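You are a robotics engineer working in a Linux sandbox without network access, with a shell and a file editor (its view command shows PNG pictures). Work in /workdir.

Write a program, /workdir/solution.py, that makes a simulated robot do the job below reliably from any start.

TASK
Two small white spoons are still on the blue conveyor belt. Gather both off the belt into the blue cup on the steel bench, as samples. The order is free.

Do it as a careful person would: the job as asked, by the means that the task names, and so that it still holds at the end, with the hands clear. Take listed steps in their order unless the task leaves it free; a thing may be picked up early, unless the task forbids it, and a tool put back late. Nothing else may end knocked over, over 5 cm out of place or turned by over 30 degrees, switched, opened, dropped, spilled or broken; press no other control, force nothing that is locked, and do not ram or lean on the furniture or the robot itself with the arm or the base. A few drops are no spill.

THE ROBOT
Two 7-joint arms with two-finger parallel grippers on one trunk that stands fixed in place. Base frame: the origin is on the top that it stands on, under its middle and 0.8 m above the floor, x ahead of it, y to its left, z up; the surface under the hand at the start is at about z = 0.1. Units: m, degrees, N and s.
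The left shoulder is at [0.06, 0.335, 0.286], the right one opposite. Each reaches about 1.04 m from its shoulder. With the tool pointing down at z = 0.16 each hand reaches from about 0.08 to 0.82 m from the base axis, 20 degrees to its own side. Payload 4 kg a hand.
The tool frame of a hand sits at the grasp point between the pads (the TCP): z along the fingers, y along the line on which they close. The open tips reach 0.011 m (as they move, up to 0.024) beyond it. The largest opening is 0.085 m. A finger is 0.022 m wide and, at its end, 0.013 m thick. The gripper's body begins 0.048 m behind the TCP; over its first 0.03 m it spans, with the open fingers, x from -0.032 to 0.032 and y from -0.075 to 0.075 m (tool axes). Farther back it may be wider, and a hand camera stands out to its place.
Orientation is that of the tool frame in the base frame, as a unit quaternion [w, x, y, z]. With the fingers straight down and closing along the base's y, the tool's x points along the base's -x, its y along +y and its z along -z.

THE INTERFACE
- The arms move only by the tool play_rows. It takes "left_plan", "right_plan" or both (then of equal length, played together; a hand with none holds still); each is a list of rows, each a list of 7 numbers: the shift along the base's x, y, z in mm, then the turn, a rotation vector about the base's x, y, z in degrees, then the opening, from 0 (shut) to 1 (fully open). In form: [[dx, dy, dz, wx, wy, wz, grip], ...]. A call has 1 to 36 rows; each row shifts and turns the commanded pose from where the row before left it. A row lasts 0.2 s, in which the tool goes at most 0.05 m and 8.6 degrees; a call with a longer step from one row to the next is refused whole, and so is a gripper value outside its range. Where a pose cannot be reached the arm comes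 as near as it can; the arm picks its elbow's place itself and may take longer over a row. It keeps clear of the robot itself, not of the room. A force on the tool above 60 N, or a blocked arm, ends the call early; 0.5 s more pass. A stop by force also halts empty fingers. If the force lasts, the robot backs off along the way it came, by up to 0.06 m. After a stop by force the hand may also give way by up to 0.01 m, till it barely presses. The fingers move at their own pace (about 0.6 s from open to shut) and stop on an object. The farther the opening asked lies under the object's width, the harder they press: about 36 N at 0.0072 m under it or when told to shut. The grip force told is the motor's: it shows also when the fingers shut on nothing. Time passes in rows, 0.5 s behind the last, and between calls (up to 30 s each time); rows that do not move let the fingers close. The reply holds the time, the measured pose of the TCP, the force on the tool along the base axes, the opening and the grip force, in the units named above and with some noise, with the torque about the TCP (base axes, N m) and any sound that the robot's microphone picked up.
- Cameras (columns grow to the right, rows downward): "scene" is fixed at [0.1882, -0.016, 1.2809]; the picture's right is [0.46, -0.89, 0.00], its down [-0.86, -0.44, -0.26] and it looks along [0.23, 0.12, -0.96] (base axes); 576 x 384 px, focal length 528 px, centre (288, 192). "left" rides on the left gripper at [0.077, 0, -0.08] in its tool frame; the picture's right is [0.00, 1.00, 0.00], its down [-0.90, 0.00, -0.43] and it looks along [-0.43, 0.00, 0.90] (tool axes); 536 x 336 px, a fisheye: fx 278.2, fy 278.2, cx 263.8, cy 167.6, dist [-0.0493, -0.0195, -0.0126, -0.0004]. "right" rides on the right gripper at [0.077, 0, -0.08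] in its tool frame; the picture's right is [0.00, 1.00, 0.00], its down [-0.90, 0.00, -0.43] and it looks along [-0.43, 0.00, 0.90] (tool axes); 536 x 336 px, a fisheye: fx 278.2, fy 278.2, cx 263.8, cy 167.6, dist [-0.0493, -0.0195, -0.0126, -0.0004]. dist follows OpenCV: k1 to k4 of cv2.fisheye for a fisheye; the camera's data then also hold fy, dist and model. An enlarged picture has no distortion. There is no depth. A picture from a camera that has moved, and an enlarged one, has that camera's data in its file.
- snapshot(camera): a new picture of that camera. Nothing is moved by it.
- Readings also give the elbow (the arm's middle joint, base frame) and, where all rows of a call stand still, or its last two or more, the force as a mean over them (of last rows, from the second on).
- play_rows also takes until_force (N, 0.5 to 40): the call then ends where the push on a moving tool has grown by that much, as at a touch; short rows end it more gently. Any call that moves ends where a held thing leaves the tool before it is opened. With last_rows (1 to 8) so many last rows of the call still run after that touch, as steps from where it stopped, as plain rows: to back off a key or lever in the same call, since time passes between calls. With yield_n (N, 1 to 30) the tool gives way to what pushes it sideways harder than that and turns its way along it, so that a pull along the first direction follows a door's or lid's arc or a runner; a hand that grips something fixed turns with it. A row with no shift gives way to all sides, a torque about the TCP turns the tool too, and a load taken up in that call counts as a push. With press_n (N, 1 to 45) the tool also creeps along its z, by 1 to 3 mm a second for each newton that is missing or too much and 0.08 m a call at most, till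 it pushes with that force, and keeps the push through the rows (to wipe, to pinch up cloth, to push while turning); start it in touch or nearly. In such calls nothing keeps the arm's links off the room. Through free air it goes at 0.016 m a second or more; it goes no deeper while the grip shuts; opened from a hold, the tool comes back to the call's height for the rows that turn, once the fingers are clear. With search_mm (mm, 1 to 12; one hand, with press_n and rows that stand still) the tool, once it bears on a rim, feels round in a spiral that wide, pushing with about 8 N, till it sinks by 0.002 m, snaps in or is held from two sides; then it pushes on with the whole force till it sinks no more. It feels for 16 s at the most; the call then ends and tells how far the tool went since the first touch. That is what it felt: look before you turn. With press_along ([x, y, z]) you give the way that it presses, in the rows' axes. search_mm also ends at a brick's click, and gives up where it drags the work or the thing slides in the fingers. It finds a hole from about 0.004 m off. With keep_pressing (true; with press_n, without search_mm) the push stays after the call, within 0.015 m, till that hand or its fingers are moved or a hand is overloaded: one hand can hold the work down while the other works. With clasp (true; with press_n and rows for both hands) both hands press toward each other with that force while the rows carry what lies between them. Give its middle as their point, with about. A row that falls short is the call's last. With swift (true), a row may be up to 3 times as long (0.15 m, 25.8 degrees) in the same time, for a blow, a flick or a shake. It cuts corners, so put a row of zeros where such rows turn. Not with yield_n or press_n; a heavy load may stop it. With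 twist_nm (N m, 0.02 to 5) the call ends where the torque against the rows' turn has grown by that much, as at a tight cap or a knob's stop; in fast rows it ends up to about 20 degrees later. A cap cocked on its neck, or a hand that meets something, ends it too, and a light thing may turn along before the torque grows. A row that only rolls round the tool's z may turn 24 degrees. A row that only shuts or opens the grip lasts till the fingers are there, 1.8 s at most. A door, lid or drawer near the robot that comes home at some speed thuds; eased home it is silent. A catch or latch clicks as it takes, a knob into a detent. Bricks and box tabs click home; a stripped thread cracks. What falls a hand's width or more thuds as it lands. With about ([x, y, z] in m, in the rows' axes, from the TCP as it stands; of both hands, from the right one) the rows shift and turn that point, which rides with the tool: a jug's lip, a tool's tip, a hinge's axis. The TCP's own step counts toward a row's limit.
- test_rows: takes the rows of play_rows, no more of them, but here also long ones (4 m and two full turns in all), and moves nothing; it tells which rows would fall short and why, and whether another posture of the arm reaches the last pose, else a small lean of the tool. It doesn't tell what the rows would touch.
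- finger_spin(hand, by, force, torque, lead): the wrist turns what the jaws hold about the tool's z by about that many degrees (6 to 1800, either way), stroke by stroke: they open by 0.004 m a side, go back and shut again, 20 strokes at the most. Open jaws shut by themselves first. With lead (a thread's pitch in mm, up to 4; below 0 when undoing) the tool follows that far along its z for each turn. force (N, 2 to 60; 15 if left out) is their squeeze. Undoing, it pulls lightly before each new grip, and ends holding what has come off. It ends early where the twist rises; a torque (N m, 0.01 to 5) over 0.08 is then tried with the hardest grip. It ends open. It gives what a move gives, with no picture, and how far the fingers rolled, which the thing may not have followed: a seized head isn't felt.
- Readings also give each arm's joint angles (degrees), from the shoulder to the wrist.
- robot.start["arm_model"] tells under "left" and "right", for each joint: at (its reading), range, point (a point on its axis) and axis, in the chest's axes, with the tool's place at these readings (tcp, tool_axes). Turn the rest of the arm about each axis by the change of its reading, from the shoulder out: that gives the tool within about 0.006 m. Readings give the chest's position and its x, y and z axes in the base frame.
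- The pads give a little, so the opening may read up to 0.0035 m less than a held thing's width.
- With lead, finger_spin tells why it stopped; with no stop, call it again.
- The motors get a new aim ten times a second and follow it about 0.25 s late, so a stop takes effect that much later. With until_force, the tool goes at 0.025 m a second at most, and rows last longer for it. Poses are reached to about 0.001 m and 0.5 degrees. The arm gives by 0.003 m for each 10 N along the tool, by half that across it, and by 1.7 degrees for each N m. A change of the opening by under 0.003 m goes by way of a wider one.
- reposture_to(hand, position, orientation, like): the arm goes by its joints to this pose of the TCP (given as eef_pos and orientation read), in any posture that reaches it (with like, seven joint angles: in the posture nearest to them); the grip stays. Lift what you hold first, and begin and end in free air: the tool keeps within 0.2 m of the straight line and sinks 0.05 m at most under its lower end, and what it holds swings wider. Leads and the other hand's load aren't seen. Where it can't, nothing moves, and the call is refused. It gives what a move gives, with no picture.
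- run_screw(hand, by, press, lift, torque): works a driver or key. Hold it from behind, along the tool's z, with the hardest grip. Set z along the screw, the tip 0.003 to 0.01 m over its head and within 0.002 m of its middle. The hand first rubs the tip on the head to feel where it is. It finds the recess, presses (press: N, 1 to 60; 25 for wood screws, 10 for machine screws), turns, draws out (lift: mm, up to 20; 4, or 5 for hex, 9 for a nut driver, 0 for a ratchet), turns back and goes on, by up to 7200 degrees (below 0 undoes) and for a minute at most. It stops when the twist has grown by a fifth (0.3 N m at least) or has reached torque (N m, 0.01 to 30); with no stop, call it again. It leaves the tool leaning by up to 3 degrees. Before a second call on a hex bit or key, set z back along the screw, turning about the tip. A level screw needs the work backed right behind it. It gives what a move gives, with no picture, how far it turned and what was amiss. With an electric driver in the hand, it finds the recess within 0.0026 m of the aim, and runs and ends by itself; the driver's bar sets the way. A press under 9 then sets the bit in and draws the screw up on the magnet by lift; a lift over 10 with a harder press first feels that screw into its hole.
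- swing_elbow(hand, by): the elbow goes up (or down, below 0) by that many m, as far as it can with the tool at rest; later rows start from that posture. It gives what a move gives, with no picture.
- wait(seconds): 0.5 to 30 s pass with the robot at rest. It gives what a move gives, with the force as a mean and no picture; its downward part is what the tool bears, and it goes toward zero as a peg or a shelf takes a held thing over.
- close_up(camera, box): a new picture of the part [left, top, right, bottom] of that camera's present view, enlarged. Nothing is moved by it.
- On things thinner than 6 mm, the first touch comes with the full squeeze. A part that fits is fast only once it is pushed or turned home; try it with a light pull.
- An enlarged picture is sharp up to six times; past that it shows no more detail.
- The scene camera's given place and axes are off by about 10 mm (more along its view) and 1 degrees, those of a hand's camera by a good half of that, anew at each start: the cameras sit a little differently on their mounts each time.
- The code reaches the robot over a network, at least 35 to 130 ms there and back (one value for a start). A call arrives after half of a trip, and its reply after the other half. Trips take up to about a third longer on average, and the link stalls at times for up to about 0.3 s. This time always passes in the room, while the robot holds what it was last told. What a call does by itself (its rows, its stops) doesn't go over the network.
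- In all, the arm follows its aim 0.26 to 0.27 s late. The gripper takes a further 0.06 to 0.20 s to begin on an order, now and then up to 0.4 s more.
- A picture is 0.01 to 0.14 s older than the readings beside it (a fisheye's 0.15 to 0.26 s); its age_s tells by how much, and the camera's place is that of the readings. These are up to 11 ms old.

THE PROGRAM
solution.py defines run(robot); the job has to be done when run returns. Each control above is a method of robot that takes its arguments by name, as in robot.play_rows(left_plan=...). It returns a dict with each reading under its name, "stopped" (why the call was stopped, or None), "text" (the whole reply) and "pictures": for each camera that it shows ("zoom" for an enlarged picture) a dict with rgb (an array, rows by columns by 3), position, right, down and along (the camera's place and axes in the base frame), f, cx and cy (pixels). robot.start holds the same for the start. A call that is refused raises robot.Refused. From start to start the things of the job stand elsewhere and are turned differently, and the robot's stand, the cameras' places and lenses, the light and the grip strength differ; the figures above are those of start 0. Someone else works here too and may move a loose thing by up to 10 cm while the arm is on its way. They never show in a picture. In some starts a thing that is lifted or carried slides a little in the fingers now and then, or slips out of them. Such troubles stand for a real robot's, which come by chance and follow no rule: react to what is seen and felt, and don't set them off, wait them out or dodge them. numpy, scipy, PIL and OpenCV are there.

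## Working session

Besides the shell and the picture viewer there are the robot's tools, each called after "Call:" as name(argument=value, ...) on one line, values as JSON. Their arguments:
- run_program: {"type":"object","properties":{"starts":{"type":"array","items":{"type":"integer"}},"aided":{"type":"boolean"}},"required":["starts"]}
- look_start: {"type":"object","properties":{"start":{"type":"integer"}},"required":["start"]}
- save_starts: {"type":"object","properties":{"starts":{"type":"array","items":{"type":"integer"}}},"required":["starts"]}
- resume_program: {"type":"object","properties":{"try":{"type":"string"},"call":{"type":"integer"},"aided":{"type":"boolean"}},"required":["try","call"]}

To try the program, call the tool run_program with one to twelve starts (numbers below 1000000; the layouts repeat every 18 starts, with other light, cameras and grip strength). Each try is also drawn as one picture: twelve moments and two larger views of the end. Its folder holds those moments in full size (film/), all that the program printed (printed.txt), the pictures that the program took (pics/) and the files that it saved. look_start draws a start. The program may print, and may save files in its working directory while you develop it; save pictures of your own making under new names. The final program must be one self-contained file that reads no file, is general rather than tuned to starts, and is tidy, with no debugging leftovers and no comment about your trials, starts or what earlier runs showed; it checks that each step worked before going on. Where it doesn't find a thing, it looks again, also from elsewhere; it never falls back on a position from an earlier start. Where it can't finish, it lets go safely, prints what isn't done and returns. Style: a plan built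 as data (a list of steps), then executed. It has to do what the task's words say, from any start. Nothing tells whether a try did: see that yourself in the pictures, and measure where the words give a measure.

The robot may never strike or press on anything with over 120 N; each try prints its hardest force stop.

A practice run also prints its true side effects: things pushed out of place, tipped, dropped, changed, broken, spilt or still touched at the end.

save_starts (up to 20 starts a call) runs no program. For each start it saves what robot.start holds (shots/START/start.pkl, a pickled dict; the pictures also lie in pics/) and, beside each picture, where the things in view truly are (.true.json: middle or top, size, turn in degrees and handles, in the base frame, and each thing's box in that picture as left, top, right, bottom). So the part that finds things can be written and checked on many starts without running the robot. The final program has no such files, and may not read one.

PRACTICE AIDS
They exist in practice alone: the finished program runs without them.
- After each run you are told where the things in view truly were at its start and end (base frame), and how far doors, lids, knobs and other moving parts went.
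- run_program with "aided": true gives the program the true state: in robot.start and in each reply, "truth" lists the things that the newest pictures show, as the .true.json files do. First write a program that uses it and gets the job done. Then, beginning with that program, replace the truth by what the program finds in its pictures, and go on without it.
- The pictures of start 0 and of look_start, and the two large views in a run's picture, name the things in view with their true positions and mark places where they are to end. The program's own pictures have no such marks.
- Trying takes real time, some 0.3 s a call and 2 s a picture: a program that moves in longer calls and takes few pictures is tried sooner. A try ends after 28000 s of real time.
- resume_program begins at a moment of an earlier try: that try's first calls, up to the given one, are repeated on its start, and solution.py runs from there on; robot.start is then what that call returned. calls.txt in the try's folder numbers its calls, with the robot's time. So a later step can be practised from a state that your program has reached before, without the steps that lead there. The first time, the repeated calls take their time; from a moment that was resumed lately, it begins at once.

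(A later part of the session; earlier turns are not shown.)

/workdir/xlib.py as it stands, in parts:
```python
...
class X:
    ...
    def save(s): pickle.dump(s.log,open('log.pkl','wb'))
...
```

```bash
cd /workdir; cat > tags.py <<'E'
import pickle,sys
from PIL import Image, ImageDraw
def load(d): return pickle.load(open(d+'/log.pkl','rb'))
def sheet(items,out='m.png',cols=3):
    ims=[]
    for lab,a in items:
        i=Image.fromarray(a); ImageDraw.Draw(i).text((2,2),lab,fill=(255,255,0)); ims.append(i)
    w=max(i.width for i in ims);h=max(i.height for i in ims)
    M=Image.new('RGB',(w*cols,h*((len(ims)+cols-1)//cols)))
    for k,i in enumerate(ims): M.paste(i,(w*(k%cols),h*(k//cols)))
    M.save(out)
def pic(e): return list(e[1]['pictures'].values())[0]
E
python3 -c "
from tags import *
L3=load('runs/008_start3');L1=load('runs/008_start1');L0=load('runs/008_start0');L2=load('runs/008_start2')
print([(i,e[0]) for i,e in enumerate(L3)][:45])
f=lambda L,t,k:[(t+str(k),pic(e)['rgb']) for e in L if e[0]==t][k]
sheet([f(L3,'survey',2),f(L3,'nadir',-2),f(L3,'nadir',-1),f(L1,'nadir',-2),f(L1,'down',-1),f(L0,'cup',0),f(L0,'in',0),f(L2,'cup',-1),f(L3,'cupfar',0)])
"
```

```text
[(0, 'start'), (1, 'scene'), (2, 'park'), (3, 'survey'), (4, 'survey'), (5, 'survey'), (6, 'cupfar'), (7, 'scene'), (8, 'nadir'), (9, 'nadir'), (10, 'zoom'), (11, 'hover'), (12, 'nadir'), (13, 'nadir'), (14, 'zoom'), (15, 'hover'), (16, 'down'), (17, 'held'), (18, 'cup'), (19, 'lost'), (20, 'lostscene'), (21, 'lost'), (22, 'scene'), (23, 'nadir'), (24, 'nadir'), (25, 'zoom'), (26, 'hover'), (27, 'down'), (28, 'held'), (29, 'lost'), (30, 'lostscene'), (31, 'lost'), (32, 'scene'), (33, 'nadir'), (34, 'nadir'), (35, 'zoom'), (36, 'hover'), (37, 'down'), (38, 'lost'), (39, 'scene'), (40, 'nadir'), (41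, 'nadir'), (42, 'zoom'), (43, 'hover'), (44, 'down')]
```

View /workdir/m.png

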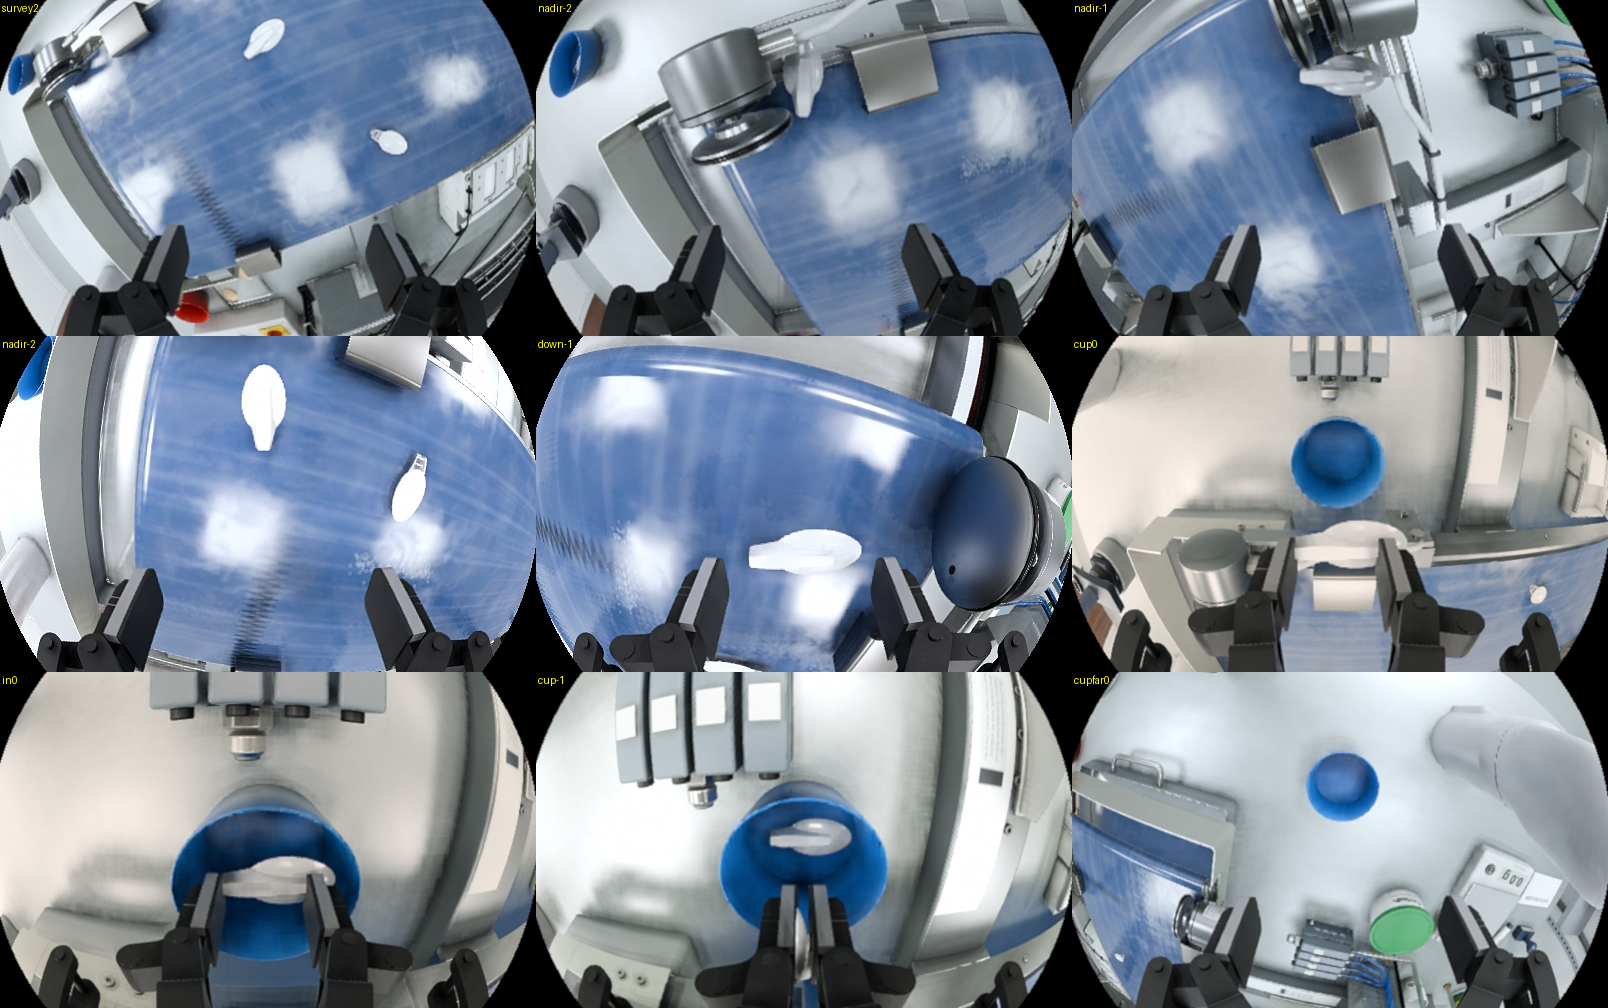

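```bash
cd /workdir; cat > vis.py <<'E'
import numpy as np, cv2
from tags import *
np.set_printoptions(precision=4,suppress=True,linewidth=200)
def proj(p,P):
    d=np.asarray(P,float)-p['position']; x,y,z=d@p['right'],d@p['down'],d@p['along']
    if p.get('model')=='fisheye':
        r=np.hypot(x,y)+1e-12; t=np.arctan2(r,z); k=p['dist']; td=t*(1+k[0]*t**2+k[1]*t**4+k[2]*t**6+k[3]*t**8)
        td=np.where(t>1.25,9,td)
        return np.stack([p['cx']+p['f']*td*x/r,p['cy']+p['fy']*td*y/r],-1)
    return np.stack([p['cx']+p['f']*x/z,p['cy']+p['f']*y/z],-1)
def ortho(p,c,z,half,res,yaw=0):
    hx,hy=(half,half) if np.isscalar(half) else half
    a,b=np.meshgrid(np.arange(-hx,hx+1e-9,res),np.arange(-hy,hy+1e-9,res)); s,k=np.sin(np.radians(yaw)),np.cos(np.radians(yaw))
    uv=proj(p,np.stack([c[0]+a*k+b*s,c[1]+a*s-b*k,np.full(a.shape,z)],-1)).astype(np.float32)-0.5
    return cv2.remap(p['rgb'],uv[...,0],uv[...,1],cv2.INTER_LINEAR)
def spoons(e): return [t for t in e[1]['truth'] if t['name']=='plastic spoon']
E
python3 -c "
from vis import *
it=[]
for s in range(6):
    L=load(f'runs/008_start{s}'); seen=set()
    for i,e in enumerate(L):
        if e[0]=='zoom':
            p=pic(e); t=min(spoons(L[i-1]),key=lambda t:np.linalg.norm(t['centre']-p['position']))
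            if t['tilt']>90 in seen or (t['tilt']>90) in seen: continue
            seen.add(t['tilt']>90)
            it.append((f'{s} zoom',ortho(p,t['centre'],0.103,(0.04,0.025),0.0002,t['yaw'])))
            it.append((f'{s} plain',ortho(pic(L[i-1]),t['centre'],0.103,(0.04,0.025),0.0002,t['yaw'])))
sheet(it[:20],cols=4)
"
```

```text
(no output)
```

View /workdir/m.png

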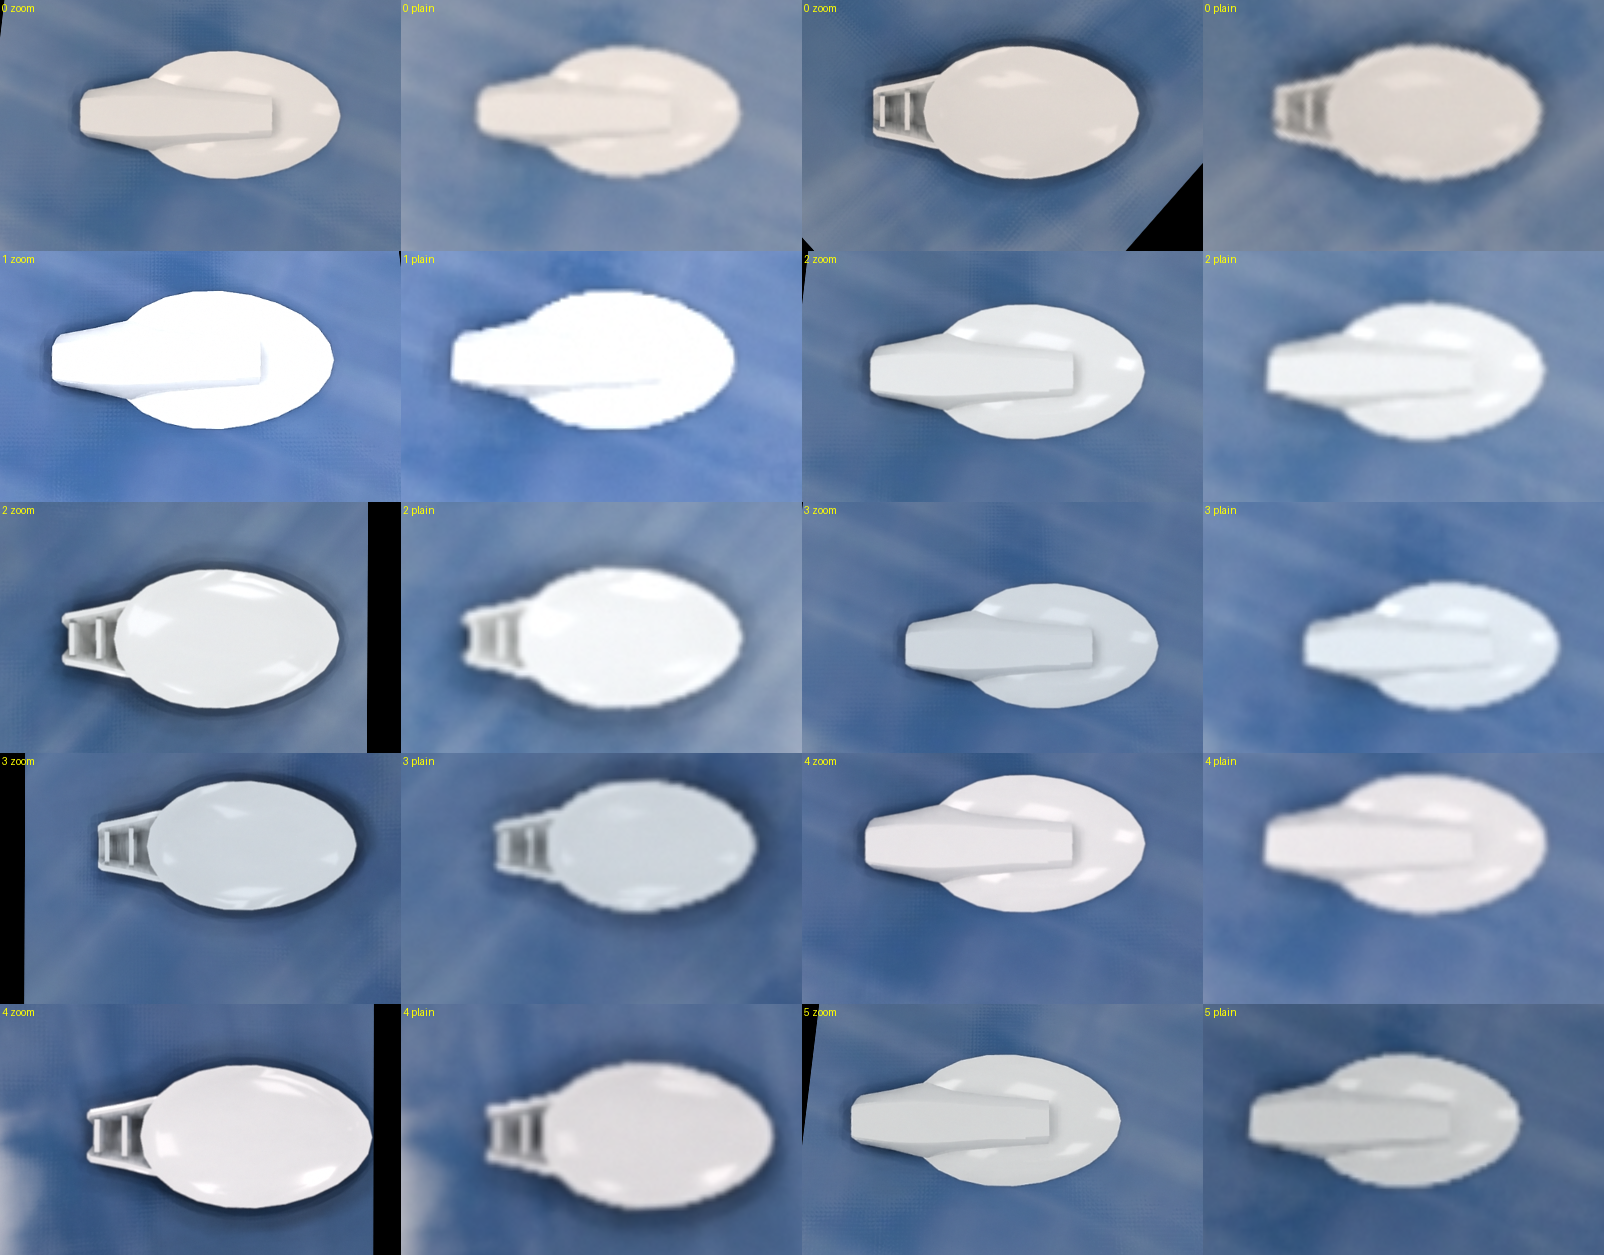

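```bash
cd /workdir; ls; cat aided1.py; cat vis.py; cat tags.py; cat mont.py
```

```text
aided1.py
exp_head.py
m.png
m_left0.png
m_left1.png
m_right0.png
m_right1.png
m_scene0.png
m_scene1.png
m_scene2.png
mont.py
pics
runs
shots
solution.py
start0
t1.py
tab.py
tags.py
vis.py
xlib.py
import numpy as np, pickle
from scipy.spatial.transform import Rotation as Rot
np.set_printoptions(precision=4,suppress=True,linewidth=200)
DOWN=np.diag([-1.,1,-1])
SH={'left':np.array([0.06,0.335]),'right':np.array([0.06,-0.335])}
def qm(q): return Rot.from_quat([q[1],q[2],q[3],q[0]]).as_matrix()
def wrap(a): return (a+180)%360-180
def ori(yaw,roll=0): return Rot.from_euler('ZX',[yaw,roll],degrees=True).as_matrix()@DOWN
def unit(a): return np.array([np.cos(np.radians(a)),np.sin(np.radians(a)),0])
def az(h,p): return np.degrees(np.arctan2(p[1]-SH[h][1],p[0]-SH[h][0]))
def things(r,n): return [t for t in r['truth'] if t['name']==n]
class Arm:
    def __init__(s,robot,h,log):
        s.r=robot;s.h=h;s.last=robot.start;s.p=np.array(s.last[h+'_eef_pos']);s.yaw=0.;s.roll=0.;s.g=1.;s.log=log
    def j7(s,p,yaw): return s.last[s.h+'_joint angles'][6]+yaw-s.yaw-(az(s.h,p)-az(s.h,s.p))
    def pick_yaw(s,p,yaws,want=60):
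        c=[y+360*k for y in yaws for k in (-2,-1,0,1,2)]
        return min(c,key=lambda y:abs(s.j7(p,y)-want))
    def move(s,p,yaw=None,roll=0,g=None,step=0.04,**k):
        yaw=s.yaw if yaw is None else yaw; s.g=s.g if g is None else g; p=np.array(p,float)
        n=int(max(1,np.ceil(np.linalg.norm(p-s.p)/step),np.ceil(np.hypot(yaw-s.yaw,roll-s.roll)/8)))
        Ms=[ori(s.yaw+(yaw-s.yaw)*i/n,s.roll+(roll-s.roll)*i/n) for i in range(n+1)]
        rows=[[*map(float,(p-s.p)/n*1000),*map(float,Rot.from_matrix(b@a.T).as_rotvec(degrees=True)),float(s.g)] for a,b in zip(Ms,Ms[1:])]
        s.p,s.roll=p,roll; y0=s.yaw; s.yaw=yaw
        while rows:
            s.last=s.r.play_rows(**{s.h+'_plan':rows[:36]},**k); rows=rows[36:]
            if s.last['stopped']:
                s.p=np.array(s.last[s.h+'_eef_pos']); M=qm(s.last[s.h+'_orientation'])@DOWN
                y=np.degrees(np.arctan2(M[1,0],M[0,0])); mid=(y0+yaw)/2; s.yaw=mid+wrap(y-mid); break
        r=s.last; e=np.array(r[s.h+'_eef_pos'])-p
        print(r['time_s'],s.h,p,round(yaw),'err',np.round(e*1000,1),r[s.h+'_joint angles'],r[s.h+'_elbow'],r[s.h+'_width'],r[s.h+'_gripper_force'],'STOP '+r['stopped'][:70] if r['stopped'] else '',[l for l in r['text'].split('\n') if not l.startswith(('left','right','chest','time','stopped'))])
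        return r['stopped']
    def snap(s,tag,c='right'):
        r=s.r.snapshot(camera=c); s.log.append((tag,r,{k:v for k,v in s.last.items() if k!='pictures'})); return r
    def zoom(s,tag,box):
        r=s.r.close_up(camera='right',box=box); s.log.append((tag,r,{k:v for k,v in s.last.items() if k!='pictures'})); return r
def run(robot):
    log=[('start',robot.start,None)]
    try: job(robot,log)
    finally: pickle.dump(log,open('log.pkl','wb'))
def job(robot,log):
    L=Arm(robot,'left',log); A=Arm(robot,'right',log)
    L.move([*L.p[:2],0.42]); p=np.array([*SH['left'],0.42])+0.38*unit(50); L.move(p,az('left',p)-az('left',L.p))
    A.snap('scene','scene'); A.snap('park','left')
    w=np.array(things(robot.start,'measuring wheel')[0]['centre']); mid=np.array([w[0]+0.25,w[1]-0.165,0])
    for dx,dy,t in ((0,-0.05,-20),(0.04,0.06,-80),(-0.05,0.02,-140)):
        cam=mid+[dx,dy,0.30]; yaw=A.pick_yaw(cam,[az('right',cam)+t]); A.move(cam+0.077*unit(yaw)*0.3,yaw); A.snap('survey')
    cup=np.array(things(robot.start,'sample cup')[0]['centre'])
    yaw=A.pick_yaw(cup,[az('right',cup)-60]); A.move([*cup[:2],0.28],yaw); A.snap('cupfar'); A.snap('scene','scene')
    for attempt in range(5):
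        r=robot.wait(seconds=0.5)
        sp=[t for t in things(robot.start if attempt==0 else A.snap('scene','scene'),'plastic spoon') if np.hypot(*(np.array(t['centre'])-cup)[:2])>0.04]
        print('TRUTH',[(t['centre'],t['yaw'],t['tilt']) for t in sp],cup)
        sp=[t for t in sp if abs(t['centre'][2]-0.103)<0.003]
        if not sp: break
        t=sp[0]
        def again(t,tag):
            c=min(things(A.snap(tag),'plastic spoon'),key=lambda u:np.linalg.norm(np.subtract(u['centre'],t['centre']))+(abs(u['tilt']-t['tilt'])>90))
            m=np.linalg.norm(np.subtract(c['centre'],t['centre']))>0.003
            if m: print('MOVED',tag,t['centre'],t['yaw'],c['centre'],c['yaw'])
            return c,m
        A.move([*A.p[:2],0.22])
        for k in range(3):
            c=np.array(t['centre']); down=t['tilt']>90
            yaw=A.pick_yaw(c,[t['yaw']+(90 if down else 0)+d for d in (0,180)])
            y2=A.pick_yaw(c,[yaw-90,yaw+90])
            A.move([*(c+0.06*unit(y2))[:2],0.20],y2,g=1); t,m=again(t,'nadir')
            if m: continue
            A.move([*(c+0.06*unit(yaw))[:2],0.19],yaw); t,m=again(t,'nadir'); A.zoom('zoom',[200,20,330,150])
            if m: continue
            b=c+(-0.007 if down else 0.005)*unit(t['yaw'])
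            A.move([*b[:2],0.145],g=0.72 if down else 0.5); t,m=again(t,'hover')
            if not m: break
            A.move([*A.p[:2],0.2])
        A.move([*b[:2],0.115],step=0.002,until_force=3); print('touch',A.p)
        roll=2.5*np.sign(np.cos(np.radians(t['yaw']-90-yaw))) if down else 0
        A.move(A.p+[0,0,0.007 if down else 0.0015],roll=roll); t,m=again(t,'down')
        A.move(A.p,roll=roll,g=0)
        if A.move(A.p+[0,0,0.03],step=0.01) or A.last['right_width']<0.01:
            print('LOST on lift'); A.snap('lost'); A.move(A.p+[0,0,0.05],g=1); continue
        A.snap('held')
        yaw=A.pick_yaw(cup,[-90] if cup[0]>0.3 else [az('right',cup)-60])
        lost=A.move([*A.p[:2],0.21]) or A.move([*cup[:2],0.21],yaw)
        for z in (0.21,0.13,0.095):
            if lost: break
            lost=A.move([*cup[:2],z],step=0.02,**({'until_force':4} if z<0.2 else {}))
            r=A.snap('cup'); c2=np.array(things(r,'sample cup')[0]['centre']); s=min(things(r,'plastic spoon'),key=lambda u:np.linalg.norm(u['centre']-A.p)); print('rel',np.round(1000*ori(A.yaw).T@(s['centre']-A.p)),s['tilt'],wrap(s['yaw']-A.yaw))
            if np.linalg.norm(c2-cup)>0.003: print('CUP MOVED',cup,c2); cup=c2; lost=lost or A.move([*cup[:2],z])
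        if lost and A.last['right_width']<0.01:
            print('LOST in carry',A.p); A.snap('lost'); A.snap('lostscene','scene'); A.move([*A.p[:2],0.25],g=1); A.snap('lost'); continue
        A.move([*cup[:2],0.07],step=0.004,until_force=3); A.snap('in')
        A.move(A.p,g=(A.last['right_width']+0.007)/0.085)
        A.move([*A.p[:2],0.16]); A.move([*(cup+0.06*unit(A.yaw))[:2],0.21]); A.snap('check')
import numpy as np, cv2
from tags import *
np.set_printoptions(precision=4,suppress=True,linewidth=200)
def proj(p,P):
    d=np.asarray(P,float)-p['position']; x,y,z=d@p['right'],d@p['down'],d@p['along']
    if p.get('model')=='fisheye':
        r=np.hypot(x,y)+1e-12; t=np.arctan2(r,z); k=p['dist']; td=t*(1+k[0]*t**2+k[1]*t**4+k[2]*t**6+k[3]*t**8)
        td=np.where(t>1.25,9,td)
        return np.stack([p['cx']+p['f']*td*x/r,p['cy']+p['fy']*td*y/r],-1)
    return np.stack([p['cx']+p['f']*x/z,p['cy']+p['f']*y/z],-1)
def ortho(p,c,z,half,res,yaw=0):
    hx,hy=(half,half) if np.isscalar(half) else half
    a,b=np.meshgrid(np.arange(-hx,hx+1e-9,res),np.arange(-hy,hy+1e-9,res)); s,k=np.sin(np.radians(yaw)),np.cos(np.radians(yaw))
    uv=proj(p,np.stack([c[0]+a*k+b*s,c[1]+a*s-b*k,np.full(a.shape,z)],-1)).astype(np.float32)-0.5
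    return cv2.remap(p['rgb'],uv[...,0],uv[...,1],cv2.INTER_LINEAR)
def spoons(e): return [t for t in e[1]['truth'] if t['name']=='plastic spoon']
import pickle,sys
from PIL import Image, ImageDraw
def load(d): return pickle.load(open(d+'/log.pkl','rb'))
def sheet(items,out='m.png',cols=3):
    ims=[]
    for lab,a in items:
        i=Image.fromarray(a); ImageDraw.Draw(i).text((2,2),lab,fill=(255,255,0)); ims.append(i)
    w=max(i.width for i in ims);h=max(i.height for i in ims)
    M=Image.new('RGB',(w*cols,h*((len(ims)+cols-1)//cols)))
    for k,i in enumerate(ims): M.paste(i,(w*(k%cols),h*(k//cols)))
    M.save(out)
def pic(e): return list(e[1]['pictures'].values())[0]
import sys
from PIL import Image, ImageDraw
def mont(out,files,cols=3,scale=1.0):
    ims=[Image.open(f).convert('RGB') for f in files]
    w=max(i.width for i in ims);h=max(i.height for i in ims)
    M=Image.new('RGB',(w*cols,h*((len(ims)+cols-1)//cols)))
    for k,i in enumerate(ims):
        ImageDraw.Draw(i).text((2,2),files[k].replace('runs/','').replace('pics/','')[-30:],fill=(255,255,0))
        M.paste(i,(w*(k%cols),h*(k//cols)))
    if scale!=1: M=M.resize((int(M.width*scale),int(M.height*scale)),Image.LANCZOS)
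    M.save(out)
if __name__=='__main__': mont(sys.argv[1],sys.argv[4:],int(sys.argv[2]),float(sys.argv[3]))
```

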